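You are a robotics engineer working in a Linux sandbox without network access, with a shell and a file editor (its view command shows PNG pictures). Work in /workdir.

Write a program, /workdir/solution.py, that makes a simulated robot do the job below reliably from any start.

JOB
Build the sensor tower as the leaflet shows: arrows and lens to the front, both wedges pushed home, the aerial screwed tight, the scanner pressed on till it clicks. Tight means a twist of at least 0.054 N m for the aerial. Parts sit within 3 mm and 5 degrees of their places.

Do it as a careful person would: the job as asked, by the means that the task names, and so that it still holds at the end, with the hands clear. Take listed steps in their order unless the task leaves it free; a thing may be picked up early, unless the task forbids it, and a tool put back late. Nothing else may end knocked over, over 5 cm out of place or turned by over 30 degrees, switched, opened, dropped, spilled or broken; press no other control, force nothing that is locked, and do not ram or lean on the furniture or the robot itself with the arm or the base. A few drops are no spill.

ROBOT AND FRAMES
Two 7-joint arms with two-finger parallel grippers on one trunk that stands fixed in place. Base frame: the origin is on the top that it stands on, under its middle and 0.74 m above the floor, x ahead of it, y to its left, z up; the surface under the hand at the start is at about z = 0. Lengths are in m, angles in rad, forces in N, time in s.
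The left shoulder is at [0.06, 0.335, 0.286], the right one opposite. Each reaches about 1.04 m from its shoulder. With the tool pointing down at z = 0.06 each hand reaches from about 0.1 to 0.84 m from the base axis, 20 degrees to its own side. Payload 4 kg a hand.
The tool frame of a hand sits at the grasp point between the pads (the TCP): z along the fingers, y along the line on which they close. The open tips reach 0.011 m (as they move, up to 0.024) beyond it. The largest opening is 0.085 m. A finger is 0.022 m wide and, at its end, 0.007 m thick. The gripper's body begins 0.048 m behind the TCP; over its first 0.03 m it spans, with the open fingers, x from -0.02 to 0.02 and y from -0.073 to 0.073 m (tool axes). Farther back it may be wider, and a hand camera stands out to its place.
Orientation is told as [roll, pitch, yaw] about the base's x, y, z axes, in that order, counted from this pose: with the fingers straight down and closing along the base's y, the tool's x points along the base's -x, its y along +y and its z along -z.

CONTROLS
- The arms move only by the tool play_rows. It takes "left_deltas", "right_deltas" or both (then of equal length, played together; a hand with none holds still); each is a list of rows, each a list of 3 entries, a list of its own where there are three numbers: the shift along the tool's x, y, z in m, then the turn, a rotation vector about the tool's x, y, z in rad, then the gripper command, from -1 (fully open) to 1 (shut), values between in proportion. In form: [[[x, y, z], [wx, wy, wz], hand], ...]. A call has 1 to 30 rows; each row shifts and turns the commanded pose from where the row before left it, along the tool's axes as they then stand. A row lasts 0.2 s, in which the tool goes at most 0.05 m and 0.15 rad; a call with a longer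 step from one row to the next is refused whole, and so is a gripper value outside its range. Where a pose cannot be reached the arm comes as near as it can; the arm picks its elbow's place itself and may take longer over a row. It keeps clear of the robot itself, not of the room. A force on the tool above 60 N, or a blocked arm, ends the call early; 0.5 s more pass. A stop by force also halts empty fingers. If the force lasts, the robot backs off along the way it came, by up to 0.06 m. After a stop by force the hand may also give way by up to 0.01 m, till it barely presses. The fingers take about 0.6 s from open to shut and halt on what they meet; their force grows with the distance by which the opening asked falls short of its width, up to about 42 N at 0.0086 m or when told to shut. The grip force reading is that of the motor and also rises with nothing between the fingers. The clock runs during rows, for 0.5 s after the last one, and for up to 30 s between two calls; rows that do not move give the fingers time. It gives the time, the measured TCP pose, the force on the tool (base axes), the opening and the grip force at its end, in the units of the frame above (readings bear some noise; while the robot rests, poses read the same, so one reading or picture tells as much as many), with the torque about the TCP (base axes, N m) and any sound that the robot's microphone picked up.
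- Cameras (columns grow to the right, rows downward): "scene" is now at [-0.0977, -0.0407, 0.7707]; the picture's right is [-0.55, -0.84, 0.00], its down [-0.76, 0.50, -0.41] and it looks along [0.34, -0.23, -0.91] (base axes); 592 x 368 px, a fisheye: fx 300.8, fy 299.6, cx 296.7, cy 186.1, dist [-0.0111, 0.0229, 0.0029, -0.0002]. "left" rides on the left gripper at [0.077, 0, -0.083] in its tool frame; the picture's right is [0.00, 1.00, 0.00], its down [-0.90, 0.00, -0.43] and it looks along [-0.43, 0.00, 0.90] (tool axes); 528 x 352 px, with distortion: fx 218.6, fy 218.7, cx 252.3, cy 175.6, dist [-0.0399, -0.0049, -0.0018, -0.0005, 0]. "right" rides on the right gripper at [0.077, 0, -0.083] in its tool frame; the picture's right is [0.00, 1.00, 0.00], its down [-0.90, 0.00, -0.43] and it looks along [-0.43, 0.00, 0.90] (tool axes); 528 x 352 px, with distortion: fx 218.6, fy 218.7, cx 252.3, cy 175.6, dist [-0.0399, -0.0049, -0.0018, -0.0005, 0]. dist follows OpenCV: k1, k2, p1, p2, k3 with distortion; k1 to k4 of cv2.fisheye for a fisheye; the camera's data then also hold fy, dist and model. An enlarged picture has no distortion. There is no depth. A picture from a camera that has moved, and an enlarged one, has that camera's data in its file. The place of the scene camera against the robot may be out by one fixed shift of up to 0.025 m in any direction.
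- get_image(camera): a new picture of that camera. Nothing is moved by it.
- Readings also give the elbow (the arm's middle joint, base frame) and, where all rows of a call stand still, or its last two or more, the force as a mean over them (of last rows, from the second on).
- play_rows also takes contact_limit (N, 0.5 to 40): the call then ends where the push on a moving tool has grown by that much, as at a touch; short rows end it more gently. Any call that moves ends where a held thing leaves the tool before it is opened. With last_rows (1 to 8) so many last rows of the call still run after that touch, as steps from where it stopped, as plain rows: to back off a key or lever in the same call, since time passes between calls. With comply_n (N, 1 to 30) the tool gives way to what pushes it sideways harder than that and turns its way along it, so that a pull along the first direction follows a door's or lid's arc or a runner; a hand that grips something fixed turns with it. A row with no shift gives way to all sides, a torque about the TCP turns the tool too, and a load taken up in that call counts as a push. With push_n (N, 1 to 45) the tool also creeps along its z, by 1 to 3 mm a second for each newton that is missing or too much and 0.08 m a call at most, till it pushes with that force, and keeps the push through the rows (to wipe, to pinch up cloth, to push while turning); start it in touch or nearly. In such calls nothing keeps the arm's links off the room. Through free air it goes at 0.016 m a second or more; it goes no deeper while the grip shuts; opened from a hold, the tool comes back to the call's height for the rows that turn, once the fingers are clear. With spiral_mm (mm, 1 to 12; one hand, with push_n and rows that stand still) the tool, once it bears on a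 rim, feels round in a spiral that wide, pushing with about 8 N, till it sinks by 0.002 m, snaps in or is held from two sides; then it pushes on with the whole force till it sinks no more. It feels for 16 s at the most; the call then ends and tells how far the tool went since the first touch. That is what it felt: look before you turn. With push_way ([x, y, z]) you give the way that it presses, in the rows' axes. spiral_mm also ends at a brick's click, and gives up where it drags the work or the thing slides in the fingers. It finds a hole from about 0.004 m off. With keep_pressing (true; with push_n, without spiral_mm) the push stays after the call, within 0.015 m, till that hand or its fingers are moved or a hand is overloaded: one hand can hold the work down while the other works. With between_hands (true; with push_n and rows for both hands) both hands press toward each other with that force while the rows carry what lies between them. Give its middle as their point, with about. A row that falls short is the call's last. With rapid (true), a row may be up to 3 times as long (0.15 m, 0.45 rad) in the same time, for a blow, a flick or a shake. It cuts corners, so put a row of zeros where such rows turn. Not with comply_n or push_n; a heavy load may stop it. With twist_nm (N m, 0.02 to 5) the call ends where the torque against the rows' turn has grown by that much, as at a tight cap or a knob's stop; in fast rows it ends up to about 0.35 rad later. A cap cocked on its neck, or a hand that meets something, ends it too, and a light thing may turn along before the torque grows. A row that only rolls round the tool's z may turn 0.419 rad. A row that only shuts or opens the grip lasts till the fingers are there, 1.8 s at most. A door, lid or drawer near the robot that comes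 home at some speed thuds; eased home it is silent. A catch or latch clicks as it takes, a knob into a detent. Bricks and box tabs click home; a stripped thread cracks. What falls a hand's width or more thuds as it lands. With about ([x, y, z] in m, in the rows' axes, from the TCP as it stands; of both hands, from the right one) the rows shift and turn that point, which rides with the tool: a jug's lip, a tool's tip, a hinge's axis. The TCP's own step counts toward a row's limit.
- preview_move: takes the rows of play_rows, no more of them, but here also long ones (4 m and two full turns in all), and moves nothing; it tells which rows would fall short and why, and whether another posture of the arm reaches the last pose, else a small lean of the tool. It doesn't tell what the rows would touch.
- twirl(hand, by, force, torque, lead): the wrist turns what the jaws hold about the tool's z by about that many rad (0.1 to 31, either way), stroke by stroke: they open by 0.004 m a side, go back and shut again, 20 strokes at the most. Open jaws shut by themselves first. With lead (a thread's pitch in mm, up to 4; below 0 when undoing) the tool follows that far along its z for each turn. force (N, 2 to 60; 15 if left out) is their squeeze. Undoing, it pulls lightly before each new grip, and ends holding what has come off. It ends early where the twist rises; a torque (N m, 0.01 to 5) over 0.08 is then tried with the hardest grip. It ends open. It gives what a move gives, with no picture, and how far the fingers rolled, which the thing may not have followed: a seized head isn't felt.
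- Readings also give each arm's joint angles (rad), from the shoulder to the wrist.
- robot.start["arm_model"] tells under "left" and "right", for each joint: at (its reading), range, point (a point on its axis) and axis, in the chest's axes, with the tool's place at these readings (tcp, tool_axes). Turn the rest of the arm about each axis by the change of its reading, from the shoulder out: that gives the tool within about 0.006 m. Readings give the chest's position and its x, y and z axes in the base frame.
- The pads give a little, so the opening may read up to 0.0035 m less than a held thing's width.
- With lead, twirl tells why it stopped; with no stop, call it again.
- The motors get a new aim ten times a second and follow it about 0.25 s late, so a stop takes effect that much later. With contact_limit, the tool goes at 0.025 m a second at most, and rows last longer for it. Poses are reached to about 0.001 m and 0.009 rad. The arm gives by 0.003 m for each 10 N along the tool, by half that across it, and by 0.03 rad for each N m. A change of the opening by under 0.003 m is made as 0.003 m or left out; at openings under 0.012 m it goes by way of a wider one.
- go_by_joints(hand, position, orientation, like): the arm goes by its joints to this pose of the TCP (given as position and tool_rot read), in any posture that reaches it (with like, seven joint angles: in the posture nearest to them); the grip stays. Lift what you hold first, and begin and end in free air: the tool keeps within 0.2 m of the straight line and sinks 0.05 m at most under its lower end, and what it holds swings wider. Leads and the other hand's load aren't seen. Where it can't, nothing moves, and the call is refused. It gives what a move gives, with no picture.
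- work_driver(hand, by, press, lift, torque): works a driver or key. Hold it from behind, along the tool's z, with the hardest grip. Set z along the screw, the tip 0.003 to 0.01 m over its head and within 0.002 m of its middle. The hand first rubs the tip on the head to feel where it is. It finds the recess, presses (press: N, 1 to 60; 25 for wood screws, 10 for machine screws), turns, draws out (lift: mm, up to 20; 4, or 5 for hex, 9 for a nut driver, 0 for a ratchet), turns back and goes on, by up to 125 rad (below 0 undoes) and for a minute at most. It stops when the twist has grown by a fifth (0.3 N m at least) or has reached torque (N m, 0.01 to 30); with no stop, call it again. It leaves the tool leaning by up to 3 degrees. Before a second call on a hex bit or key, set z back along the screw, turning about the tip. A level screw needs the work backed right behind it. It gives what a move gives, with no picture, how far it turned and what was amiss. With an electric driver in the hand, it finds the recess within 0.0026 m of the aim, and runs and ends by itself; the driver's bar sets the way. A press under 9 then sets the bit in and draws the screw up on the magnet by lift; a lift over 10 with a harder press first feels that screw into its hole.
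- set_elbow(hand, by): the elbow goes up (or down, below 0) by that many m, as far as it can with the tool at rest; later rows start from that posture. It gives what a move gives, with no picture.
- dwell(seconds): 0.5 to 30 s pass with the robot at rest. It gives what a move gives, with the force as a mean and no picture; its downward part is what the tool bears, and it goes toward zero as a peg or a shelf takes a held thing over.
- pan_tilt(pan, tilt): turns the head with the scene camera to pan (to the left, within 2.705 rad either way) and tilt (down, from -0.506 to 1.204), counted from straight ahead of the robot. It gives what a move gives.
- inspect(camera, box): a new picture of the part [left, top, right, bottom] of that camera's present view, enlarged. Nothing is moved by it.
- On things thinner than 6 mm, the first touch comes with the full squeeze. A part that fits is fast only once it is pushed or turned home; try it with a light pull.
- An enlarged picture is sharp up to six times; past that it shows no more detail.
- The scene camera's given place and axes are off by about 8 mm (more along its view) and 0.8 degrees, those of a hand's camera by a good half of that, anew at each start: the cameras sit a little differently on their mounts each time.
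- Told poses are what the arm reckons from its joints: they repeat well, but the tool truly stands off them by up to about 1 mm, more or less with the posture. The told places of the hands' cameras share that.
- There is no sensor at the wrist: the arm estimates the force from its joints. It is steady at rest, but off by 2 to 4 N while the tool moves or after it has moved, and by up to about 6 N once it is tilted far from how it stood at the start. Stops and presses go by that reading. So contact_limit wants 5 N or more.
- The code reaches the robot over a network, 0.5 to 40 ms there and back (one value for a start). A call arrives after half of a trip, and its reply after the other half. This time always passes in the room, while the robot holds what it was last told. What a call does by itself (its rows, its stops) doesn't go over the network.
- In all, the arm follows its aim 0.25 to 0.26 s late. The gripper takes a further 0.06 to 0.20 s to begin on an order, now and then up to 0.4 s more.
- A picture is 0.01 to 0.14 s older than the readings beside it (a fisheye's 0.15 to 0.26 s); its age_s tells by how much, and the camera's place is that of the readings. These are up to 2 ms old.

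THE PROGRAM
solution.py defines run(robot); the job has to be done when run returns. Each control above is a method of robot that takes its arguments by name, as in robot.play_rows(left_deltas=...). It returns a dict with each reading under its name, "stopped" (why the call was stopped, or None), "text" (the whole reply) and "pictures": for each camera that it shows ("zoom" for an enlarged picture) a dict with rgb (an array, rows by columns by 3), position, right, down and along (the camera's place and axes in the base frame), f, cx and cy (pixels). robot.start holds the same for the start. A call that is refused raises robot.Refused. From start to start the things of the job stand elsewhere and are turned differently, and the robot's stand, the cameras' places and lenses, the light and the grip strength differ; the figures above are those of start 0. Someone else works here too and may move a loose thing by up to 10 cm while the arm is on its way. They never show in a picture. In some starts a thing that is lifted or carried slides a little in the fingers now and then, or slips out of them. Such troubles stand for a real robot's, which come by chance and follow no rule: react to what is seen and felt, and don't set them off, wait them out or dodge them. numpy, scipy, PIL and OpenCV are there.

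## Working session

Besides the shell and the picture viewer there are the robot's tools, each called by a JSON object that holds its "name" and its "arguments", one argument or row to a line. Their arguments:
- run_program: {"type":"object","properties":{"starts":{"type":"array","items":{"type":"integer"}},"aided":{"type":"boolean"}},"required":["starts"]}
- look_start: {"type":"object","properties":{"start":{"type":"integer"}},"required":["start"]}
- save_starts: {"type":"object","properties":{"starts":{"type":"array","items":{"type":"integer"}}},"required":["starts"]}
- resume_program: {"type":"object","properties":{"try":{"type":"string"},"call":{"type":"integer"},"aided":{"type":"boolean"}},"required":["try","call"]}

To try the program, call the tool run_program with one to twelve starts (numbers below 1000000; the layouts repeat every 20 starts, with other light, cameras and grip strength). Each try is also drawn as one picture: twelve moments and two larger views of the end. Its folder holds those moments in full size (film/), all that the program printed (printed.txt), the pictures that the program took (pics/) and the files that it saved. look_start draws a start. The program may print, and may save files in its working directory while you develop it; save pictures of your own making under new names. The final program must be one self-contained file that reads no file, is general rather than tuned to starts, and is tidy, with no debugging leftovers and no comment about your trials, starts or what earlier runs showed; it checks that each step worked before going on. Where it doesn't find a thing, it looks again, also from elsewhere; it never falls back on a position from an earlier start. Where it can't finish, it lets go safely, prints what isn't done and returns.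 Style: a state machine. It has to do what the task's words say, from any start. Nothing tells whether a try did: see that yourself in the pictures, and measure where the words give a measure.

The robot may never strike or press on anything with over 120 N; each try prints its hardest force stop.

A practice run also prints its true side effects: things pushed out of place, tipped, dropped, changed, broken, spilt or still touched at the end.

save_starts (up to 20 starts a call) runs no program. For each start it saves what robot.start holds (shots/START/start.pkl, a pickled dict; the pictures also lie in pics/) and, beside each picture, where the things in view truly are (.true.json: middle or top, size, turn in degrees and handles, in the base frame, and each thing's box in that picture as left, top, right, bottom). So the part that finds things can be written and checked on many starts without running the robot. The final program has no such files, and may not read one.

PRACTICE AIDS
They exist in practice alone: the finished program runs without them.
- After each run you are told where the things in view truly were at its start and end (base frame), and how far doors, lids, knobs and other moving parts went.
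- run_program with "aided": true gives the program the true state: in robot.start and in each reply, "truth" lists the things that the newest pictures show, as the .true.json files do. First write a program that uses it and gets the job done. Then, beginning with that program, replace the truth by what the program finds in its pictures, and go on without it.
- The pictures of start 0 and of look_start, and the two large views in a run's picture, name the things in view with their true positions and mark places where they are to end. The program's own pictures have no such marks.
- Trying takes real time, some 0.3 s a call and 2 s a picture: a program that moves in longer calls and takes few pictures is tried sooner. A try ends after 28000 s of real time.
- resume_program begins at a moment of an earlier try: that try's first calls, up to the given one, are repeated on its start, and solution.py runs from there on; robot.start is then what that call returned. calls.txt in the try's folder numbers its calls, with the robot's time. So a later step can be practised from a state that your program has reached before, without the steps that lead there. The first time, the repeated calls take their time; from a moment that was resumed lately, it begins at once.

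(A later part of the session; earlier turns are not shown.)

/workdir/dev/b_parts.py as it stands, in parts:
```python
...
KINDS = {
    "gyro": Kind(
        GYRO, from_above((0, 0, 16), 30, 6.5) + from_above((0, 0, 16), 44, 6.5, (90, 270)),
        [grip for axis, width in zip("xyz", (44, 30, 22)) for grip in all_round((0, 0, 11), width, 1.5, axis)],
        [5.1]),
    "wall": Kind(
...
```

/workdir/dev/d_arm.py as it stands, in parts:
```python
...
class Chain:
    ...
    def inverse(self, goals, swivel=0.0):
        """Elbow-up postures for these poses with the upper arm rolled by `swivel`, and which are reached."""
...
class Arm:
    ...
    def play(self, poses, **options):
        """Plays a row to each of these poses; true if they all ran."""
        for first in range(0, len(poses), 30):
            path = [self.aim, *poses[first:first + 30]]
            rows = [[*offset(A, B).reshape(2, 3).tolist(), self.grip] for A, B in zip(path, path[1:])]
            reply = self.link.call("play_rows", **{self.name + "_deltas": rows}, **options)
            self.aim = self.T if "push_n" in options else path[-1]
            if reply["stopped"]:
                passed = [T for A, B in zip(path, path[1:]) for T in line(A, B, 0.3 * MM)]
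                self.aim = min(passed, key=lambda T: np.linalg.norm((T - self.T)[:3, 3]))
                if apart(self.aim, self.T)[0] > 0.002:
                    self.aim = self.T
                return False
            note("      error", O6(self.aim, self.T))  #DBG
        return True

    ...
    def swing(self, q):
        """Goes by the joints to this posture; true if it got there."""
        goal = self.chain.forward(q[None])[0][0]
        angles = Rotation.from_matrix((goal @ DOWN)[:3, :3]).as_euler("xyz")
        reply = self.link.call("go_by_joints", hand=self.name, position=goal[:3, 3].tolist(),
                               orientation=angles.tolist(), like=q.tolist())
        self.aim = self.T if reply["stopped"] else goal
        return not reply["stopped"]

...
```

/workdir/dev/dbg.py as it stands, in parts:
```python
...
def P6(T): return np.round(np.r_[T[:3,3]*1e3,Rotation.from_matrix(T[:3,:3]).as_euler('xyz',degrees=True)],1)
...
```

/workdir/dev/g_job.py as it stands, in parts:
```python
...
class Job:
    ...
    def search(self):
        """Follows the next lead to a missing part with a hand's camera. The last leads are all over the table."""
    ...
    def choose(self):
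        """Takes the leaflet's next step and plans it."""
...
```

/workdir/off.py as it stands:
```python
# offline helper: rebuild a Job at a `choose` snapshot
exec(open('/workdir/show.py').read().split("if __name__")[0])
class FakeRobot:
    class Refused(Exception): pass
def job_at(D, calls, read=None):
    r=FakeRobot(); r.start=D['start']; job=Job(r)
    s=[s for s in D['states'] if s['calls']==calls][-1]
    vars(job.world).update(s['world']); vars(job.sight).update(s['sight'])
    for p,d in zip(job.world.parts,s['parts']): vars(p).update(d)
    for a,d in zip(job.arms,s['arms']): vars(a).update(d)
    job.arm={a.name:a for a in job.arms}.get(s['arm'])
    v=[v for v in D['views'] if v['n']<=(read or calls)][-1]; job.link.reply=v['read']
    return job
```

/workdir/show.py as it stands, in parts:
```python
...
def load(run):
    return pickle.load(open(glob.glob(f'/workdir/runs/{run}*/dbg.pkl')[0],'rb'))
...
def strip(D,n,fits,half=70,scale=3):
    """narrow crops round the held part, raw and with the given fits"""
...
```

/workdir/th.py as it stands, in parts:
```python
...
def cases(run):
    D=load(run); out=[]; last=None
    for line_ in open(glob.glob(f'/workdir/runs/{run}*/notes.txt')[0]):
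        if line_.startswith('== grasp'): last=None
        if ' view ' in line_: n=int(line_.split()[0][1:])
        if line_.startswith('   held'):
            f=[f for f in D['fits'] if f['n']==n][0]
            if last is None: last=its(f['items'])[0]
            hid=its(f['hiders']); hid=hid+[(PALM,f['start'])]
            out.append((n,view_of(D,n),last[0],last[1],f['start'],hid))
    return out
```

{"name": "run_program", "arguments": {
  "starts": [8,10,13,14,15,16,17,18],
  "aided": true
}}

```text
start 8: the program ran to its end; ended at 732 s after 367 calls; force stops 0; side effects: none; picture: runs/025_start8/film.png
truly, at the start (base frame, m): tower base middle [0.339, 0.088, 0.011], turned -91.0 degrees; gyro module middle [0.069, -0.085, 0.011], turned -110.0 degrees; tabbed side wall middle [0.381, 0.311, 0.07], turned -89.0 degrees; tabbed side wall middle [0.431, 0.311, 0.07], turned -89.0 degrees; notched front panel middle [0.281, 0.31, 0.047], turned -89.0 degrees; windowed rear panel middle [0.331, 0.31, 0.047], turned -89.0 degrees; camera middle [0.239, -0.09, 0.015], turned -4.0 degrees; roof plate middle [0.391, -0.164, 0.012], turned -86.0 degrees; wedge middle [0.226, -0.289, 0.013], turned -114.0 degrees; wedge middle [0.408, -0.308, 0.013], turned -97.0 degrees; laser scanner middle [0.161, 0.111, 0.024], turned -90.0 degrees; aerial middle [0.406, 0.219, 0.055], turned -89.0 degrees; leaflet middle [0.582, 0.037, 0.133], turned -89.0 degrees; panel holder middle [0.356, 0.295, 0.017], turned -89.0 degrees
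truly, at the end (base frame, m): tower base middle [0.338, 0.091, 0.011], turned -91.0 degrees; tabbed side wall middle [0.338, 0.046, 0.063], turned 179.0 degrees; tabbed side wall middle [0.34, 0.136, 0.063], turned 179.0 degrees; notched front panel middle [0.294, 0.091, 0.052], turned -91.0 degrees; windowed rear panel middle [0.383, 0.09, 0.052], turned -91.0 degrees; camera middle [0.288, 0.091, 0.071], turned -92.0 degrees; roof plate middle [0.339, 0.091, 0.099], turned -91.0 degrees; wedge middle [0.34, 0.138, 0.112], turned 89.0 degrees; wedge middle [0.162, -0.08, 0.007], turned 30.0 degrees; laser scanner middle [0.161, 0.111, 0.024], turned -90.0 degrees; aerial middle [0.406, 0.219, 0.055], turned -89.0 degrees
lift: INDUCED drop of the gyro module in lift
lower: INDUCED drop of the front panel in lower
lower: INDUCED drop of the camera in lower
carry: INDUCED drop of the right wedge in carry
approach: there is no free way
survey: there is no free way
survey: there is no free way
survey: there is no free way
survey: there is no free way
survey: there is no free way
survey: there is no free way
survey: there is no free way
park: there is no free way
Not done: right wedge, aerial, scanner
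calls 367 cpu 79

start 10: the program ran to its end; ended at 1012 s after 462 calls; force stops 0; side effects: none; picture: runs/025_start10/film.png
truly, at the start (base frame, m): tower base middle [0.328, 0.079, 0.011], turned 88.0 degrees; gyro module middle [0.186, 0.031, 0.011], turned -74.0 degrees; tabbed side wall middle [0.38, 0.312, 0.07], turned -90.0 degrees; tabbed side wall middle [0.43, 0.312, 0.07], turned -90.0 degrees; notched front panel middle [0.28, 0.311, 0.047], turned -90.0 degrees; windowed rear panel middle [0.33, 0.311, 0.047], turned -90.0 degrees; camera middle [0.122, 0.06, 0.015], turned -141.0 degrees; roof plate middle [0.336, -0.124, 0.012], turned -94.0 degrees; wedge middle [0.249, -0.275, 0.013], turned -108.0 degrees; wedge middle [0.437, -0.167, 0.013], turned -70.0 degrees; laser scanner middle [0.164, 0.207, 0.024], turned -1.0 degrees; aerial middle [0.406, 0.22, 0.055], turned -90.0 degrees; leaflet middle [0.58, 0.094, 0.133], turned -88.0 degrees; panel holder middle [0.356, 0.297, 0.017], turned -90.0 degrees
truly, at the end (base frame, m): tower base middle [0.327, 0.079, 0.011], turned 88.0 degrees; tabbed side wall middle [0.329, 0.124, 0.063], turned 178.0 degrees; tabbed side wall middle [0.326, 0.034, 0.063], turned 178.0 degrees; notched front panel middle [0.372, 0.077, 0.052], turned -92.0 degrees; windowed rear panel middle [0.282, 0.081, 0.052], turned -92.0 degrees; roof plate middle [0.328, 0.079, 0.099], turned 88.0 degrees; wedge middle [0.326, 0.031, 0.112], turned -92.0 degrees; wedge middle [0.329, 0.127, 0.112], turned 89.0 degrees; laser scanner middle [0.328, 0.079, 0.123], turned -12.0 degrees; aerial middle [0.283, 0.137, 0.145], turned -60.0 degrees
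carry: INDUCED drop of the gyro module in carry
grasp: the gyro module isn't between the fingers
carry: INDUCED drop of the left wall in carry
carry: the arm was stopped: stopped (left hand): the held thing left the tool; the commanded pose is now the measured one
The tower is built.
calls 462 cpu 65

start 13: the program ran to its end; ended at 925 s after 456 calls; force stops 0; side effects: none; picture: runs/025_start13/film.png
truly, at the start (base frame, m): tower base middle [0.351, 0.005, 0.011], turned 1.0 degrees; gyro module middle [0.189, 0.098, 0.011], turned 1.0 degrees; tabbed side wall middle [0.377, 0.275, 0.07], turned -87.0 degrees; tabbed side wall middle [0.426, 0.277, 0.07], turned -87.0 degrees; notched front panel middle [0.277, 0.27, 0.047], turned -87.0 degrees; windowed rear panel middle [0.327, 0.273, 0.047], turned -87.0 degrees; camera middle [0.201, 0.006, 0.015], turned 172.0 degrees; roof plate middle [0.313, -0.208, 0.012], turned -68.0 degrees; wedge middle [0.414, -0.368, 0.013], turned -117.0 degrees; wedge middle [0.329, -0.398, 0.013], turned -79.0 degrees; laser scanner middle [0.069, 0.072, 0.024], turned 180.0 degrees; aerial middle [0.406, 0.184, 0.055], turned -87.0 degrees; leaflet middle [0.582, -0.019, 0.133], turned -91.0 degrees; panel holder middle [0.352, 0.259, 0.017], turned -87.0 degrees
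truly, at the end (base frame, m): tower base middle [0.351, 0.006, 0.011], turned 0.0 degrees; gyro module middle [0.351, 0.007, 0.028], turned 0.0 degrees; tabbed side wall middle [0.396, 0.006, 0.063], turned -89.0 degrees; tabbed side wall middle [0.306, 0.006, 0.063], turned -89.0 degrees; notched front panel middle [0.352, -0.039, 0.052], turned -180.0 degrees; windowed rear panel middle [0.351, 0.051, 0.052], turned -180.0 degrees; camera middle [0.352, -0.045, 0.071], turned 0.0 degrees; roof plate middle [0.351, 0.006, 0.099], turned 0.0 degrees; wedge middle [0.162, -0.082, 0.006], turned 28.0 degrees; wedge middle [0.329, -0.398, 0.013], turned -79.0 degrees; laser scanner middle [0.069, 0.072, 0.024], turned 180.0 degrees; aerial middle [0.406, 0.184, 0.055], turned -88.0 degrees
carry: INDUCED drop of the right wall in carry
lower: INDUCED drop of the left wedge in lower
set_down: the left wedge isn't seen in the hand
set_down: the left wedge isn't seen in the hand
set_down: the left wedge isn't seen in the hand
carry: the arm was stopped: stopped (right hand): the held thing left the tool; the commanded pose is now the measured one
lift: the hand was stopped: stopped in row 14 (right hand): the held thing left the tool; the commanded pose is now the measured one
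lift: the hand was stopped: stopped in row 8 (right hand): the held thing left the tool; the commanded pose is now the measured one
set_down: the left wedge isn't seen in the hand
set_down: the left wedge isn't seen in the hand
Not done: left wedge, right wedge, aerial, scanner
calls 456 cpu 73

start 14: the program ran to its end; ended at 985 s after 442 calls; force stops 0; side effects: none; picture: runs/025_start14/film.png
truly, at the start (base frame, m): tower base middle [0.29, 0.045, 0.011], turned -90.0 degrees; gyro module middle [0.141, -0.067, 0.011], turned 134.0 degrees; tabbed side wall middle [0.372, 0.287, 0.07], turned -87.0 degrees; tabbed side wall middle [0.422, 0.289, 0.07], turned -87.0 degrees; notched front panel middle [0.272, 0.282, 0.047], turned -87.0 degrees; windowed rear panel middle [0.322, 0.284, 0.047], turned -87.0 degrees; camera middle [0.271, -0.145, 0.015], turned 44.0 degrees; roof plate middle [0.375, -0.17, 0.012], turned -90.0 degrees; wedge middle [0.254, -0.289, 0.013], turned -109.0 degrees; wedge middle [0.351, -0.331, 0.013], turned -53.0 degrees; laser scanner middle [0.153, 0.153, 0.024], turned -68.0 degrees; aerial middle [0.402, 0.196, 0.055], turned -87.0 degrees; leaflet middle [0.584, 0.045, 0.133], turned -90.0 degrees; panel holder middle [0.348, 0.27, 0.017], turned -87.0 degrees
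truly, at the end (base frame, m): tower base middle [0.289, 0.045, 0.011], turned -90.0 degrees; gyro module middle [0.29, 0.045, 0.028], turned -90.0 degrees; tabbed side wall middle [0.289, 0.0, 0.063], turned 180.0 degrees; tabbed side wall middle [0.289, 0.09, 0.063], turned -179.0 degrees; notched front panel middle [0.272, 0.282, 0.047], turned -87.0 degrees; windowed rear panel middle [-0.009, -0.18, 0.006], turned 105.0 degrees; camera middle [0.271, -0.145, 0.015], turned 44.0 degrees; roof plate middle [0.375, -0.17, 0.012], turned -90.0 degrees; wedge middle [0.254, -0.289, 0.013], turned -109.0 degrees; wedge middle [0.351, -0.331, 0.013], turned -53.0 degrees; laser scanner middle [0.153, 0.153, 0.024], turned -68.0 degrees; aerial middle [0.402, 0.196, 0.055], turned -87.0 degrees
lower: INDUCED drop of the gyro module in lower
carry: INDUCED drop of the right wall in carry
carry: INDUCED drop of the rear panel in carry
grasp: the rear panel isn't in the fingers
grasp: the rear panel isn't in the fingers
lift: the hand was stopped: stopped in row 14 (left hand): the held thing left the tool; the commanded pose is now the measured one
approach: the rear panel isn't where it was
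grasp: the rear panel isn't in the fingers
grasp: the rear panel isn't in the fingers
grasp: the rear panel isn't in the fingers
survey: there is no free way
park: there is no free way
Not done: rear panel, front panel, camera, roof, left wedge, right wedge, aerial, scanner
calls 442 cpu 108

start 15: the program ran to its end; ended at 835 s after 372 calls; force stops 0; side effects: none; picture: runs/025_start15/film.png
truly, at the start (base frame, m): tower base middle [0.304, 0.031, 0.011], turned -85.0 degrees; gyro module middle [0.061, 0.106, 0.011], turned 177.0 degrees; tabbed side wall middle [0.325, 0.284, 0.07], turned -82.0 degrees; tabbed side wall middle [0.374, 0.291, 0.07], turned -82.0 degrees; notched front panel middle [0.226, 0.27, 0.047], turned -82.0 degrees; windowed rear panel middle [0.275, 0.277, 0.047], turned -82.0 degrees; camera middle [0.157, -0.079, 0.015], turned -170.0 degrees; roof plate middle [0.306, -0.172, 0.012], turned -86.0 degrees; wedge middle [0.21, -0.313, 0.013], turned -58.0 degrees; wedge middle [0.435, -0.294, 0.013], turned -116.0 degrees; laser scanner middle [0.13, 0.23, 0.024], turned -73.0 degrees; aerial middle [0.363, 0.197, 0.055], turned -82.0 degrees; leaflet middle [0.534, 0.045, 0.133], turned -90.0 degrees; panel holder middle [0.302, 0.266, 0.017], turned -82.0 degrees
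truly, at the end (base frame, m): tower base middle [0.302, 0.031, 0.011], turned -85.0 degrees; tabbed side wall middle [0.306, -0.013, 0.063], turned -175.0 degrees; tabbed side wall middle [0.297, 0.076, 0.063], turned -175.0 degrees; notched front panel middle [0.257, 0.028, 0.052], turned -85.0 degrees; windowed rear panel middle [0.347, 0.036, 0.052], turned -85.0 degrees; camera middle [0.252, 0.027, 0.071], turned -85.0 degrees; roof plate middle [0.301, 0.031, 0.099], turned -84.0 degrees; wedge middle [0.306, -0.017, 0.112], turned -85.0 degrees; wedge middle [0.297, 0.079, 0.112], turned 95.0 degrees; laser scanner middle [0.301, 0.031, 0.123], turned -120.0 degrees; aerial middle [0.352, -0.02, 0.145], turned -128.0 degrees
lower: INDUCED drop of the front panel in lower
lift: the hand was stopped: stopped in row 10 (right hand): the held thing left the tool; the commanded pose is now the measured one
The tower is built.
calls 372 cpu 56

start 16: the program ran to its end; ended at 1810 s after 729 calls; force stops 0; side effects: none; picture: runs/025_start16/film.png
truly, at the start (base frame, m): tower base middle [0.243, 0.114, 0.011], turned -3.0 degrees; gyro module middle [-0.012, 0.105, 0.011], turned 70.0 degrees; tabbed side wall middle [0.28, 0.361, 0.07], turned -89.0 degrees; tabbed side wall middle [0.33, 0.362, 0.07], turned -89.0 degrees; notched front panel middle [0.18, 0.359, 0.047], turned -89.0 degrees; windowed rear panel middle [0.23, 0.36, 0.047], turned -89.0 degrees; camera middle [0.047, -0.126, 0.015], turned -145.0 degrees; roof plate middle [0.234, -0.112, 0.012], turned -73.0 degrees; wedge middle [0.179, -0.297, 0.013], turned -82.0 degrees; wedge middle [0.291, -0.291, 0.013], turned -60.0 degrees; laser scanner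 middle [0.014, 0.216, 0.024], turned -67.0 degrees; aerial middle [0.307, 0.269, 0.055], turned -89.0 degrees; leaflet middle [0.474, 0.116, 0.133], turned -91.0 degrees; panel holder middle [0.255, 0.345, 0.017], turned -89.0 degrees
truly, at the end (base frame, m): tower base middle [0.245, 0.114, 0.011], turned -4.0 degrees; tabbed side wall middle [0.29, 0.111, 0.063], turned -94.0 degrees; tabbed side wall middle [0.2, 0.117, 0.063], turned -94.0 degrees; notched front panel middle [0.241, 0.069, 0.052], turned 176.0 degrees; windowed rear panel middle [0.248, 0.159, 0.052], turned 176.0 degrees; roof plate middle [0.245, 0.113, 0.099], turned -4.0 degrees; wedge middle [0.294, 0.11, 0.112], turned -4.0 degrees; wedge middle [0.196, 0.117, 0.112], turned 176.0 degrees; laser scanner middle [0.014, 0.216, 0.024], turned -67.0 degrees; aerial middle [0.304, 0.155, 0.145], turned -87.0 degrees
grasp: the right wedge isn't in the fingers
grasp: the right wedge isn't in the fingers
grasp: the right wedge isn't in the fingers
lower: INDUCED drop of the aerial in lower
approach: there is no free way
search: the scanner isn't in sight
Not done: scanner
calls 728 cpu 255

start 17: the program ran to its end; ended at 839 s after 394 calls; force stops 0; side effects: none; picture: runs/025_start17/film.png
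truly, at the start (base frame, m): tower base middle [0.29, 0.039, 0.011], turned -94.0 degrees; gyro module middle [0.135, -0.011, 0.011], turned 93.0 degrees; tabbed side wall middle [0.375, 0.316, 0.07], turned -92.0 degrees; tabbed side wall middle [0.425, 0.314, 0.07], turned -92.0 degrees; notched front panel middle [0.275, 0.321, 0.047], turned -92.0 degrees; windowed rear panel middle [0.325, 0.319, 0.047], turned -92.0 degrees; camera middle [0.119, -0.121, 0.015], turned -109.0 degrees; roof plate middle [0.322, -0.18, 0.012], turned -88.0 degrees; wedge middle [0.201, -0.185, 0.013], turned -95.0 degrees; wedge middle [0.365, -0.308, 0.013], turned -72.0 degrees; laser scanner middle [0.133, 0.079, 0.024], turned -54.0 degrees; aerial middle [0.396, 0.223, 0.055], turned -92.0 degrees; leaflet middle [0.574, 0.048, 0.133], turned -89.0 degrees; panel holder middle [0.35, 0.303, 0.017], turned -92.0 degrees
truly, at the end (base frame, m): tower base middle [0.29, 0.037, 0.011], turned -94.0 degrees; tabbed side wall middle [0.287, -0.008, 0.063], turned 176.0 degrees; tabbed side wall middle [0.293, 0.082, 0.063], turned 176.0 degrees; notched front panel middle [0.245, 0.04, 0.052], turned -94.0 degrees; windowed rear panel middle [0.335, 0.034, 0.052], turned -94.0 degrees; camera middle [0.239, 0.04, 0.071], turned -94.0 degrees; roof plate middle [0.289, 0.037, 0.099], turned -94.0 degrees; wedge middle [0.292, 0.085, 0.112], turned 87.0 degrees; wedge middle [0.286, -0.011, 0.112], turned -94.0 degrees; laser scanner middle [0.289, 0.037, 0.123], turned -103.0 degrees; aerial middle [0.332, -0.022, 0.145], turned -108.0 degrees
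carry: INDUCED drop of the right wall in carry
lower: INDUCED drop of the aerial in lower
lower: the hand was stopped: stopped in row 6 (right hand): the force on the tool changed by as much as was asked; the commanded pose now lies on the row's line, as far along as the tool got
The tower is built.
calls 394 cpu 48

start 18: the program ran to its end; ended at 1609 s after 807 calls; force stops 0; side effects: none; picture: runs/025_start18/film.png
truly, at the start (base frame, m): tower base middle [0.29, 0.075, 0.011], turned -87.0 degrees; gyro module middle [0.1, 0.031, 0.011], turned -160.0 degrees; tabbed side wall middle [0.371, 0.371, 0.07], turned -92.0 degrees; tabbed side wall middle [0.421, 0.37, 0.07], turned -92.0 degrees; notched front panel middle [0.271, 0.375, 0.047], turned -92.0 degrees; windowed rear panel middle [0.321, 0.373, 0.047], turned -92.0 degrees; camera middle [0.185, -0.134, 0.015], turned -154.0 degrees; roof plate middle [0.375, -0.12, 0.012], turned -90.0 degrees; wedge middle [0.437, -0.245, 0.013], turned -95.0 degrees; wedge middle [0.244, -0.224, 0.013], turned -86.0 degrees; laser scanner middle [0.184, 0.279, 0.024], turned -63.0 degrees; aerial middle [0.393, 0.279, 0.055], turned -92.0 degrees; leaflet middle [0.568, 0.087, 0.133], turned -92.0 degrees; panel holder middle [0.346, 0.357, 0.017], turned -92.0 degrees
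truly, at the end (base frame, m): tower base middle [0.29, 0.075, 0.011], turned -87.0 degrees; gyro module middle [0.102, 0.137, 0.015], turned -76.0 degrees; tabbed side wall middle [0.371, 0.371, 0.07], turned -92.0 degrees; tabbed side wall middle [0.421, 0.37, 0.07], turned -92.0 degrees; notched front panel middle [0.271, 0.375, 0.047], turned -92.0 degrees; windowed rear panel middle [0.321, 0.373, 0.047], turned -92.0 degrees; camera middle [0.185, -0.134, 0.015], turned -154.0 degrees; roof plate middle [0.375, -0.12, 0.012], turned -90.0 degrees; wedge middle [0.437, -0.245, 0.013], turned -95.0 degrees; wedge middle [0.244, -0.224, 0.013], turned -86.0 degrees; laser scanner middle [0.184, 0.279, 0.024], turned -63.0 degrees; aerial middle [0.393, 0.279, 0.055], turned -92.0 degrees
carry: INDUCED drop of the gyro module in carry
lift: the hand was stopped: stopped in row 14 (right hand): the held thing left the tool; the commanded pose is now the measured one
lift: the hand was stopped: stopped in row 9 (right hand): the held thing left the tool; the commanded pose is now the measured one
approach: there is no free way
approach: there is no free way
approach: there is no free way
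approach: there is no free way
approach: there is no free way
approach: there is no free way
Not done: gyro module, left wall, right wall, rear panel, front panel, camera, roof, left wedge, right wedge, aerial, scanner
calls 807 cpu 223
```

```bash
cd /workdir && cat > nv.py <<'E'
# usage: nv.py RUN from to [all]  compact notes between call numbers
import sys,re,glob
run,a,b=sys.argv[1],int(sys.argv[2]),int(sys.argv[3]); full=len(sys.argv)>4
n=0; out=[]
for l in open(glob.glob(f'/workdir/runs/{run}*/notes.txt')[0]):
    m=re.search(r'#(\d+) ',l) or re.search(r'call (\d+)',l)
    if m: n=int(m.group(1))
    if not a<=n<=b: continue
    s=l.strip()
    if s.startswith(('error','still','guess','turned','heap','truth tower')) and not (full and sys.argv[4]=='all'): continue
    if s.startswith('#') and not full: continue
    s=re.sub(r'\s+',' ',s).replace('array','').replace("'push_way'",'pw').replace('play_rows','rows').replace('go_by_joints','go').replace("{'contact_limit': ",'cl')
    s=re.sub(r'pw: \[[^\]]*\]','',s); s=re.sub(r' t=[\d.]+','',s)
    out.append(s[:170])
txt=''
for s in out: txt+=('\n' if s.startswith(('==','!!')) or full else ' | ')+s
print(txt)
E
grep -n -E '!!' runs/025_start8/notes.txt | head -6; python nv.py 025_start8 300 362
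```

```text
94:!! INDUCED drop of the gyro module in lift
411:!! INDUCED drop of the front panel in lower
504:!! INDUCED drop of the camera in lower
720:!! INDUCED drop of the right wedge in carry
805:!! there is no free way
811:!! there is no free way

== verify left wedge call 302 | tower 0.87 [-0.27 0.21 -0.22 -0.04 0.04 0.06] | sits left wedge 1.7 [ 0.3 -0.55 1.69 0.25 -0.36 0.05]
== choose left wedge call 303
== approach right wedge call 303 | round [(1.97), (1.53)] [0. 0.] | loose 1.97 [ 0.39 0.44 -0.33 -0.01 -0.02 0.45] [ 408. -308.9 -0.3 -0. -0. -97.1]
== grasp right wedge call 307 | loose 1.99 [ 0.5 -0.19 0.47 0.01 0.03 0.01] [ 407.7 -309.4 0.1 0. 0. -97.1]
== lift right wedge call 312
== carry right wedge call 313
!! INDUCED drop of the right wedge in carry | truth wedge [0.34, 0.138, 0.112] 89.0 0 [0.099, 0.125] | truth wedge [0.407, -0.138, 0.007] 85.0 138 [-0.015, 0.029]
== recover right wedge call 318
== survey right wedge call 320
== choose right wedge call 328
== search right wedge call 328 | tower 0.81 [-0.57 -1. -0.26 0.04 0.03 0.1 ] | hunt [1.88 1.86 1.75 1.75 1.7 1.63 1.63 1.61] 20 | finer [((1.87), ([ 406.6, -145.7, 15.8, -177.8, -42.3, 84.5])), ((1.31), ([ 407.1, -134.7, 19.3, -179.8, -3.8, 84.9]))] | found [ 407. -137. 6.] 138 truth [([0.34, 0.138, 0.112], 0), ([0.407, -0.138, 0.007], 138)]
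== search right wedge call 335 | tower 0.69 [ 0.35 0.1 0.35 0.1 -0.15 -0.07] | hunt [1.91 1.91 1.9 1.44 1.42 1.42 1.41 1.27] 20 | finer [((1.91), ([ 406.4, -145.8, 16.6, -179.6, -42.5, 85.1])), ((1.0), ([ 407.1, -139.3, 21.4, -180. , -3.8, 86.4]))] | found [ 407. -137. 7.] 138 truth [([0.34, 0.138, 0.112], 0), ([0.407, -0.138, 0.007], 138)]
== choose right wedge call 342
== approach right wedge call 342 | loose 1.95 [-0.16 -0.52 0.25 -0.04 0.06 0.02] [ 405.9 -145.7 16.3 -179.6 -42.5 85. ]
== grasp right wedge call 345 | loose 1.97 [ 0.6 0.15 -0.31 0.16 -0.06 -0.17] [ 406. -145.5 16.9 -179.6 -42.5 85.3]
== lift right wedge call 350
== carry right wedge call 351
== set_down right wedge call 353 | held 0.88 [ 0.21 0.44 0.3 0.28 -0.03 0.03]
== choose right wedge call 357
== approach right wedge call 357
!! there is no free way | truth wedge [0.34, 0.138, 0.112] 89.0 0 [0.099, 0.125] | truth wedge [0.162, -0.08, 0.007] 30.0 138 [-0.015, 0.029]
== recover right wedge call 359
== survey right wedge call 359
!! there is no free way | truth wedge [0.34, 0.138, 0.112] 89.0 0 [0.099, 0.125] | truth wedge [0.162, -0.08, 0.007] 30.0 138 [-0.015, 0.029]
== recover right wedge call 360
== survey right wedge call 360
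!! there is no free way | truth wedge [0.34, 0.138, 0.112] 89.0 0 [0.099, 0.125] | truth wedge [0.162, -0.08, 0.007] 30.0 138 [-0.015, 0.029]
== recover right wedge call 361
== survey right wedge call 361
!! there is no free way | truth wedge [0.34, 0.138, 0.112] 89.0 0 [0.099, 0.125] | truth wedge [0.162, -0.08, 0.007] 30.0 138 [-0.015, 0.029]
== recover right wedge call 362
== survey right wedge call 362
!! there is no free way | truth wedge [0.34, 0.138, 0.112] 89.0 0 [0.099, 0.125] | truth wedge [0.162, -0.08, 0.007] 30.0 138 [-0.015, 0.029]
```

```bash
cd /workdir && python nv.py 025_start8 345 359 f | cut -c1-150; cat > t32.py <<'E'
exec(open('off.py').read())
D=load('025_start8'); job=job_at(D,357); w=job.world
arm=job.arm; print(arm.name,P6(arm.aim),arm.q)
print({k:(v.turnings) for k,v in KINDS.items()})
st=job.choose(); plan=job.plan; print(plan.arm.name,P6(plan.pick.T),plan.pick.q,P6(plan.goal.T),P6(plan.place.T))
q=arm.chain.inverse([arm.aim],arm.q[2]); print(q)
E
python t32.py
```

```text
#345 view left f=623
loose 1.95 [-0.16 -0.52 0.25 -0.04 0.06 0.02] [ 405.9 -145.7 16.3 -179.6 -42.5 85. ]
== grasp right wedge call 345
#346 rows left 1 p=[ 408.4 -127.2 108.3] F=[0.1, -0.2, 0.5] gap=0.0284 gf=0.1
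#347 rows left 19 cl7} p=[ 407.2 -130.3 38.4] F=[-0.2, -1.0, 0.1] gap=0.0284 gf=0.0
#348 view left f=439
loose 1.97 [ 0.6 0.15 -0.31 0.16 -0.06 -0.17] [ 406. -145.5 16.9 -179.6 -42.5 85.3]
#349 rows left 1 p=[ 407.2 -130.2 38.5] F=[-0.4, -1.1, 0.0] gap=0.0284 gf=0.0
#350 rows left 1 p=[ 407.4 -130. 39.2] F=[-0.4, -0.4, 2.2] gap=0.0128 gf=28.6
== lift right wedge call 350
#351 rows left 14 cl15} p=[ 407.2 -129.9 93.8] F=[0.1, -0.8, -2.1] gap=0.0128 gf=28.8
== carry right wedge call 351
#352 go left p=[211.3 8.8 150.4] F=[0.6, -0.5, -1.4] gap=0.0128 gf=28.5
#353 go left p=[143.7 -89.7 99.4] F=[-1.1, 0.1, -0.6] gap=0.0128 gf=28.4
== set_down right wedge call 353
#354 view left f=722
held 0.88 [ 0.21 0.44 0.3 0.28 -0.03 0.03]
#355 rows left 21 cl7} p=[143.7 -90.2 45.7] F=[-0.9, -1.3, 1.5] gap=0.0128 gf=28.6 ['stopped in row 21 (left hand): the force on the tool changed by a
#356 rows left 1 p=[143.7 -90.2 45.6] F=[-0.8, -1.3, 0.8] gap=0.0209 gf=0.1
#357 rows left 14 cl12} p=[ 101.2 -114.9 95.1] F=[-0.2, -1.8, -0.5] gap=0.0209 gf=0.1
== choose right wedge call 357
== approach right wedge call 357
#358 rows left 1 p=[ 101.3 -114.9 95.1] F=[-0.3, -1.7, -0.6] gap=0.0288 gf=0.1
!! there is no free way
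truth wedge [0.34, 0.138, 0.112] 89.0 0 [0.099, 0.125]
truth wedge [0.162, -0.08, 0.007] 30.0 138 [-0.015, 0.029]
== recover right wedge call 359
== survey right wedge call 359
!! there is no free way
truth wedge [0.34, 0.138, 0.112] 89.0 0 [0.099, 0.125]
truth wedge [0.162, -0.08, 0.007] 30.0 138 [-0.015, 0.029]
left [ 101.4 -114.8   95.4  179.6   44.9 -150.2] [ 1.76  0.89 -0.02  1.51  0.58  1.37  0.54]
{'gyro': array([0., 1., 1., 1., 1., 2.]), 'wall': array([0., 1., 1., 1., 1., 2.]), 'rear panel': array([0., 2., 2., 1., 1., 2.]), 'front panel': array([0., 2., 2., 1., 1., 2.]), 'camera': array([0., 1., 1., 2., 2., 2.]), 'roof': array([0.]), 'wedge': array([0., 1., 1., 1., 2.]), 'aerial': array([0., 1.]), 'scanner': array([0., 1., 2.])}
left [ 172.4  -72.8   44.4 -180.   -45.  -150. ] [ 0.77  0.86  0.    1.95 -1.02  0.92  2.74] [ 160.  -80.    0.    0.    0. -150.] [ 137.2  -93.2   27.4  180.    45.  -150. ]
(array([[ 1.82,  0.96, -0.02,  1.36,  0.54,  1.46,  0.55]]), array([ True]))
```

```bash
cd /workdir && grep -n -A1 'INDUCED drop of the left wedge' runs/025_start13/notes.txt | head -3; n=$(grep -A4 'INDUCED drop of the left wedge' runs/025_start13/notes.txt | grep -o 'call [0-9]*' | head -1 | cut -d' ' -f2); python nv.py 025_start13 $n $((n+95)) | cut -c1-330
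```

```text
598:!! INDUCED drop of the left wedge in lower
599-      truth tower base [0.351, 0.006, 0.011] 0.0 0 [0.0, 0.022]

== recover left wedge call 254
== survey left wedge call 256
== choose left wedge call 264
== search left wedge call 264 | tower 0.82 [ 0.07 -1. -0.58 -0.12 -0.07 0.07] | hunt [1.91 1.51 1.46 1.38 1.38 1.32 1.27 1.26] 27 | finer [((1.91), ([244.6, -21.4, 15.7, -90.9, 33.8, 164.1])), ((1.71), ([246.1, -21.6, 11.3, -90. , 2.1, 164.4]))] | found [241. -34. 15.] 91 truth [([0.24, -0.032, 0.015], 90), ([0.329, -0.398, 0.01
== search left wedge call 271 | tower 0.84 [0.32 0.73 0.25 0.01 0.02 0.12] | hunt [1.91 1.91 1.91 1.12 1.08 1.04 1.03 1. ] 20 | finer [((1.91), ([244.1, -20.8, 16.4, -90. , 34.1, 165. ])), ((0.97), ([243.4, -20.9, 17.9, -90. , 2. , 165.5]))] | found [241. -33. 16.] 90 truth [([0.24, -0.032, 0.015], 90), ([0.329, -0.398, 0.013], 
== choose left wedge call 278
== approach left wedge call 278 | loose 1.95 [ 0.46 -0.09 -1.1 0.24 0.38 -0.01] [243.9 -19.6 16.3 -90. 34.1 164.5]
== grasp left wedge call 281 | loose 1.93 [ 0.35 -0.04 -0.17 0. 0.07 -0.04] [243.7 -19.4 16.1 -90.1 34.1 164.4]
== lift left wedge call 286
== carry left wedge call 287
== set_down left wedge call 288 | held 0.91 [-0.67 -0.19 -0.57 1.2 -0.07 -0.21]
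== choose left wedge call 292
== approach left wedge call 292 | loose 1.97 [-1.44 -0.21 -2.79 -0.07 2.27 -0.04] [175.8 -81.4 6.5 -90.1 -0. 87.7]
== grasp left wedge call 295 | loose 1.93 [ 0.18 -0.08 0.21 -0.04 0.28 -0.04] [175.6 -81.3 6.6 -90.1 -0.1 87.4]
== lift left wedge call 300
== carry left wedge call 301
== set_down left wedge call 302 | held 0.8 [-0.28 -0.2 -1.61 0.85 -0.05 0.16]
== choose left wedge call 306
== approach left wedge call 306 | loose 1.97 [ 0.02 -0.23 -3.04 -0.05 1.24 -0.02] [176. -80. 6.5 -90.1 -0. 88.8]
== grasp left wedge call 309 | loose 1.94 [ 0.51 -0.21 0.39 -0.05 0.24 -0.03] [175.7 -79.5 6.7 -90.1 -0.1 88.5]
== lift left wedge call 314
== carry left wedge call 315
== set_down left wedge call 316 | held 0.81 [-0.59 -0.24 -0.5 0.62 -0.03 0.05]
== choose left wedge call 320
== approach left wedge call 320 | loose 1.96 [-0.59 -0.2 -2.55 -0.06 0.99 -0.03] [175.5 -80.6 6.5 -90.1 -0. 89. ]
== grasp left wedge call 323 | loose 1.93 [ 0.14 -0.16 0.07 -0.02 0.29 -0.02] [175.5 -80.5 6.7 -90.1 -0. 88.7]
== lift left wedge call 328
== carry left wedge call 329
== set_down left wedge call 330 | held 0.34 [-0.46 -0.13 -0.25 1.05 0. -0.19]
!! the left wedge isn't seen in the hand | truth wedge [0.16, -0.08, 0.061] 90.0 91 [0.054, 0.067] | truth wedge [0.329, -0.398, 0.013] -79.0 0 [0.0, 0.026]
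== recover left wedge call 332
== withdraw left wedge call 332
== carry left wedge call 333
== set_down left wedge call 334 | held 0.38 [-0.43 -0.06 -0.24 1.38 0.03 -0.39]
!! the left wedge isn't seen in the hand | truth wedge [0.16, -0.08, 0.061] 90.0 91 [0.055, 0.068] | truth wedge [0.329, -0.398, 0.013] -79.0 0 [0.0, 0.026]
== recover left wedge call 336
== withdraw left wedge call 336
== carry left wedge call 337
== set_down left wedge call 338 | held 0.34 [-0.31 -0.27 -0.14 0.37 0.05 0.19]
!! the left wedge isn't seen in the hand | truth wedge [0.16, -0.08, 0.062] 90.0 91 [0.055, 0.068] | truth wedge [0.329, -0.398, 0.013] -79.0 0 [0.0, 0.026]
== recover left wedge call 340
== withdraw left wedge call 340
== carry left wedge call 341
!! the arm was stopped: stopped (right hand): the held thing left the tool; the commanded pose is now the measured one | truth wedge [0.157, -0.082, 0.006] 30.0 90 [0.0, 0.013] | truth wedge [0.329, -0.398, 0.013] -79.0 0 [0.0, 0.026]
== recover left wedge call 343
== survey left wedge call 345
```

```bash
cd /workdir && f(){ n=$(grep -A5 "$2" runs/$1/notes.txt | grep -o 'call [0-9]*' | head -1 | cut -d' ' -f2); python nv.py $1 $((n+$3)) $((n+$4)) $5 | cut -c1-300; }; f 025_start14 'INDUCED drop of the rear' 10 110 | grep -v -E '^== (recover|survey|choose)'
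```

```text
== search rear panel call 184 | tower 0.85 [-0.33 0.03 0.08 0.4 0.25 -0.03] | hunt [1.89 1.88 1.88 1.87 1.86 1.42 1.35 1.32] 39 | finer [((1.88), ([400.7, 17.8, 17.7, -89.1, 11.1, 9.3])), ((1.68), ([400.2, 17.5, 16.4, -90. , 0.1, 10. ]))] | found [395. 52. 18.] 89 truth [([0.272, 0.282, 0.047], 0), 
== search rear panel call 191 | tower 0.86 [-0.03 -0.6 -0.4 -0.05 0.03 0.15] | hunt [1.79 1.79 1.78 1.39 1.15 1.15 1.12 1.08] 20 | finer [((1.79), ([ 400.3, 18.6, 18.6, 88.3, -11.2, -170.7])), ((1.19), ([ 400.6, 18. , 19.2, 90. , -0.1, -170.2]))] | found [395. 53. 20.] 88 truth [([0.272, 0.282, 0.04
== approach rear panel call 198 | loose 1.63 [-0.64 -0.43 0.5 -0.02 -0.12 -0.09] [ 400.7 19.2 18. 88.3 -11.1 -170.8]
== grasp rear panel call 201 | loose 1.6 [ 0.34 0.27 -0.24 0.01 -0.04 -0.15] [ 400.5 18.9 18.4 88.3 -10.9 -170.8]
!! the rear panel isn't in the fingers | truth notched front panel [0.272, 0.282, 0.047] -87.0 0 [0.012, 0.082] | truth windowed rear panel [0.392, 0.06, 0.02] -164.0 87 [0.0, 0.039] | truth panel holder [0.348, 0.27, 0.017] -87.0 0 [0.0, 0.034]
== search rear panel call 217 | tower 0.8 [-0.35 -0.48 -0.14 -0.02 -0.06 0.08] | hunt [1.85 1.85 1.84 1.84 1.65 1.31 1.12 1.1 ] 39 | finer [((1.85), ([ 400. , 21.4, 18.3, 88.1, -10.9, -165.4])), ((1.46), ([ 400.3, 21.3, 18.9, 90. , -0.1, -165.1]))] | found [391. 55. 19.] 88 truth [([0.272, 0.282, 0.
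== search rear panel call 224 | tower 0.86 [ 0.35 -0.02 -0.19 0.02 0.03 0. ] | hunt [1.83 1.83 1.83 1.82 1.82 1.82 1.12 1.02] 20 | finer [((1.82), ([400. , 21.7, 18.2, -87.2, 11.2, 14.7])), ((1.21), ([400.2, 21.4, 19.7, -90. , 0.1, 14.9]))] | found [391. 56. 20.] 87 truth [([0.272, 0.282, 0.047], 0)
== approach rear panel call 231 | loose 1.58 [ 0.17 0.11 0.42 0.02 0.18 -0.11] [400. 22.1 18.1 -87.3 11.1 14.5]
== grasp rear panel call 234 | loose 1.58 [ 0. -0.18 -0.08 -0.04 -0. -0.15] [400.1 22. 18.2 -87.3 10.9 14.5]
!! the rear panel isn't in the fingers | truth notched front panel [0.272, 0.282, 0.047] -87.0 0 [0.012, 0.082] | truth windowed rear panel [0.397, 0.044, 0.019] -177.0 90 [0.0, 0.038] | truth panel holder [0.348, 0.27, 0.017] -87.0 0 [0.0, 0.034]
== search rear panel call 250 | tower 0.81 [-0.03 -0.08 0.02 0.01 -0.02 -0.03] | hunt [1.84 1.84 1.83 1.83 1.65 1.31 1.16 1.13] 39 | finer [((1.84), ([ 397.2, 11.9, 17.5, 89.5, -11.1, -177.4])), ((1.46), ([ 397.1, 11.7, 16. , 90. , -0.1, -177.7]))] | found [396. 47. 18.] 89 truth [([0.272, 0.282, 0.
== search rear panel call 257 | tower 0.84 [-0.19 -0.21 -0. 0.02 0.02 -0.05] | hunt [1.87 1.86 1.86 1.86 1.37 0.94 0.94 0.9 ] 20 | finer [((1.87), ([ 397.7, 12. , 19.6, 90.1, -11.7, -177.6])), ((1.21), ([ 397.4, 11.7, 18. , 90. , -0.1, -177.5]))] | found [396. 47. 19.] 90 truth [([0.272, 0.282, 0.04
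== approach rear panel call 264 | loose 1.64 [-0.67 -0.44 0.49 0.04 0.3 -0.13] [ 398.3 12.5 19. 90.1 -11.6 -177.2]
== grasp rear panel call 268 | loose 1.63 [ 0.4 -0.25 -0.2 -0.05 -0.08 -0.23] [ 397.8 12.3 18.8 90.1 -11.4 -177.3]
== lift rear panel call 273
!! the hand was stopped: stopped in row 14 (left hand): the held thing left the tool; the commanded pose is now the measured one | truth notched front panel [0.272, 0.282, 0.047] -87.0 0 [0.012, 0.082] | truth windowed rear panel [0.382, 0.049, 0.021] -178.0 90 [0.0, 0.042] | truth panel holder [0.3
```

```bash
cd /workdir && f(){ n=$(grep -A5 "$2" runs/$1/notes.txt | grep -o 'call [0-9]*' | head -1 | cut -d' ' -f2); python nv.py $1 $((n+$3)) $((n+$4)) $5 | cut -c1-260; }; f 025_start18 'INDUCED drop of the gyro' 10 90 | grep -v -E '^== (recover|survey|choose|lift|carry)'; grep -c 'set_down' runs/025_start18/notes.txt
```

```text
== search gyro module call 64 | tower 0.86 [-0.56 0.26 0.37 -0.01 0.09 -0.08] | hunt [1.95 1.94 1.87 1.87 1.73 1.73 1.73 1.72] 23 | finer [((1.95), ([187.1, 48.6, 14.5, 88.3, 0.2, -78.4])), ((1.96), ([187.3, 48.5, 14.5, 90. , 0. , -78.6]))] | found [176. 46. 1
== search gyro module call 71 | tower 0.96 [-0.22 0.22 0.09 0.03 -0.01 0.08] | hunt [1.85 1.85 1.85 1.72 1.72 1.72 1.6 1.6 ] 20 | finer [((1.85), ([187.4, 48.3, 15.5, 89.1, -0.4, -79.6])), ((1.86), ([187.5, 48.4, 15.5, 90. , -0. , -79.6]))] | found [177. 46. 1
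== approach gyro module call 78 | loose 1.57 [-0.15 -0.54 -0.39 0.13 0.63 0.01] [187.9 48.6 14.9 90.1 -0. -79. ]
== grasp gyro module call 81 | loose 1.4 [ 0.15 0.29 -0.51 -0.04 -0.31 0.03] [188.4 48.5 15.2 90.1 -0. -79.3]
== set_down gyro module call 88 | held 0.96 [-0.01 -0.31 0.14 0.01 -0.43 -0.15]
== approach gyro module call 92 | loose 1.55 [-0.1 -0.63 0.59 0.2 0.21 0.01] [109. 135.3 14.4 90.2 -0. -59.8]
== grasp gyro module call 95 | loose 1.38 [-0.04 0.64 0.03 0.29 0.02 0. ] [108.9 135.3 15. 90.5 -0. -59.8]
== set_down gyro module call 102 | held 0.97 [-0.64 -0.35 -0.3 0.25 -0.18 -0.26]
== approach gyro module call 106 | loose 1.57 [ 0.46 -0.51 0.67 0.17 0.24 0.01] [109.2 134.8 14.5 90.2 -0. -59.8]
== grasp gyro module call 109 | loose 1.4 [ 0.01 0.49 -0.15 0.3 -0.01 -0.01] [109.3 134.8 15. 90.5 -0. -59.8]
== set_down gyro module call 116 | held 0.96 [-0.41 -0.32 -0.25 0.06 -0.23 -0.15]
== approach gyro module call 120 | loose 1.5 [ 0.47 -0.58 0.18 0.16 0.28 0.02] [109.6 135. 14.4 90.2 -0. -59.7]
== grasp gyro module call 123 | loose 1.36 [-0.16 0.64 -0.4 0.25 -0.13 -0. ] [109.9 135.4 15.1 90.4 -0. -59.8]
== set_down gyro module call 130 | held 0.97 [-0.28 -0.3 -0.18 0.09 -0.25 -0.26]
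== approach gyro module call 134 | loose 1.51 [ 0.75 -0.86 0.34 0.15 0.32 0.01] [109.6 134.7 14.1 90.2 -0. -59.7]
== grasp gyro module call 137 | loose 1.39 [-0.32 0.78 -0.6 0.23 -0.19 -0.02] [110. 135.3 14.9 90.4 0. -59.9]
== set_down gyro module call 144
37
```

```bash
cd /workdir && python nv.py 025_start14 202 207 f | cut -c1-130;  python nv.py 025_start14 237 240 f | cut -c1-130; python nv.py 025_start14 271 274 f | cut -c1-130; grep -A3 -B3 "isn't in the fingers" runs/025_start16/notes.txt | grep -E '#|loose|truth wedge' | cut -c1-140 | head -12; python show.py 025_start14 201 204 237 271 c2 x0.8
```

```text
#202 rows right 1 p=[436.6 57.3 103.1] F=[0.8, 0.6, -0.5] gap=0.0852 gf=0.0
#203 rows right 18 cl7} p=[423.2 57.7 33.8] F=[-0.1, 0.0, -1.2] gap=0.0852 gf=0.1
#204 view right f=208
loose 1.6 [ 0.34 0.27 -0.24 0.01 -0.04 -0.15] [ 400.5 18.9 18.4 88.3 -10.9 -170.8]
#205 rows right 1 p=[423.3 57.7 34. ] F=[-0.1, 0.0, -1.2] gap=0.0852 gf=0.1
#206 rows right 1 p=[427.6 57.6 43.1] F=[3.2, -2.6, 12.1] gap=0.0 gf=23.2
!! the rear panel isn't in the fingers
truth notched front panel [0.272, 0.282, 0.047] -87.0 0 [0.012, 0.082]
truth windowed rear panel [0.392, 0.06, 0.02] -164.0 87 [0.0, 0.039]
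truth panel holder [0.348, 0.27, 0.017] -87.0 0 [0.0, 0.034]
== recover rear panel call 207

#237 view right f=207
loose 1.58 [ 0. -0.18 -0.08 -0.04 -0. -0.15] [400.1 22. 18.2 -87.3 10.9 14.5]
#238 rows right 1 p=[419.3 62.5 34.3] F=[1.2, -0.8, -1.2] gap=0.0852 gf=0.1
#239 rows right 1 p=[422.9 64. 43.6] F=[0.5, -0.9, -1.1] gap=0.0 gf=24.4 ['stopped in row 1 (right hand): the held thing left the 
!! the rear panel isn't in the fingers
truth notched front panel [0.272, 0.282, 0.047] -87.0 0 [0.012, 0.082]
truth windowed rear panel [0.397, 0.044, 0.019] -177.0 90 [0.0, 0.038]
truth panel holder [0.348, 0.27, 0.017] -87.0 0 [0.0, 0.034]
== recover rear panel call 240

#271 view left f=195
loose 1.63 [ 0.4 -0.25 -0.2 -0.05 -0.08 -0.23] [ 397.8 12.3 18.8 90.1 -11.4 -177.3]
#272 rows left 1 p=[424.5 49.1 33. ] F=[2.3, -1.2, 0.2] gap=0.0848 gf=0.0
#273 rows left 1 p=[424.8 48.9 33.3] F=[2.3, -1.3, -0.4] gap=0.0688 gf=32.1
== lift rear panel call 273
#274 rows left 14 cl15} p=[424.1 47.8 89.4] F=[1.7, -2.5, -0.7] gap=0.0416 gf=2.8 ['stopped in row 14 (left hand): the held thing 
!! the hand was stopped: stopped in row 14 (left hand): the held thing left the tool; the commanded pose is now the measured one
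truth notched front panel [0.272, 0.282, 0.047] -87.0 0 [0.012, 0.082]
truth windowed rear panel [0.382, 0.049, 0.021] -178.0 90 [0.0, 0.042]
truth panel holder [0.348, 0.27, 0.017] -87.0 0 [0.0, 0.034]
      #262 t=496.4 play_rows left 1  p=[ 187.2 -306.7   50. ] F=[-0.7, -0.3, 2.7] gap=0.0 gf=32.5   
      truth wedge [0.177, -0.295, 0.013] -85.0 0 [0.0, 0.026]
      truth wedge [0.197, 0.117, 0.112] 176.0 0 [0.099, 0.125]
      #296 t=549.1 play_rows left 1  p=[ 184.6 -303.7   49.2] F=[0.0, -1.5, 1.0] gap=0.0299 gf=0.1   
      #297 t=550.2 play_rows left 1  p=[ 184.8 -303.8   49.9] F=[-0.4, -0.3, 3.1] gap=0.0 gf=35.9 ['stopped in row 1 (left hand): the held t
      truth wedge [0.177, -0.3, 0.013] -86.0 0 [0.0, 0.026]
      truth wedge [0.197, 0.117, 0.112] 176.0 0 [0.099, 0.125]
      #332 t=602.6 play_rows left 1  p=[ 184.9 -302.8   34.2] F=[0.4, -2.8, 5.6] gap=0.0145 gf=44.8   
      truth wedge [0.175, -0.293, 0.014] -85.0 6 [0.0, 0.028]
      truth wedge [0.197, 0.117, 0.112] 176.0 0 [0.099, 0.125]
```

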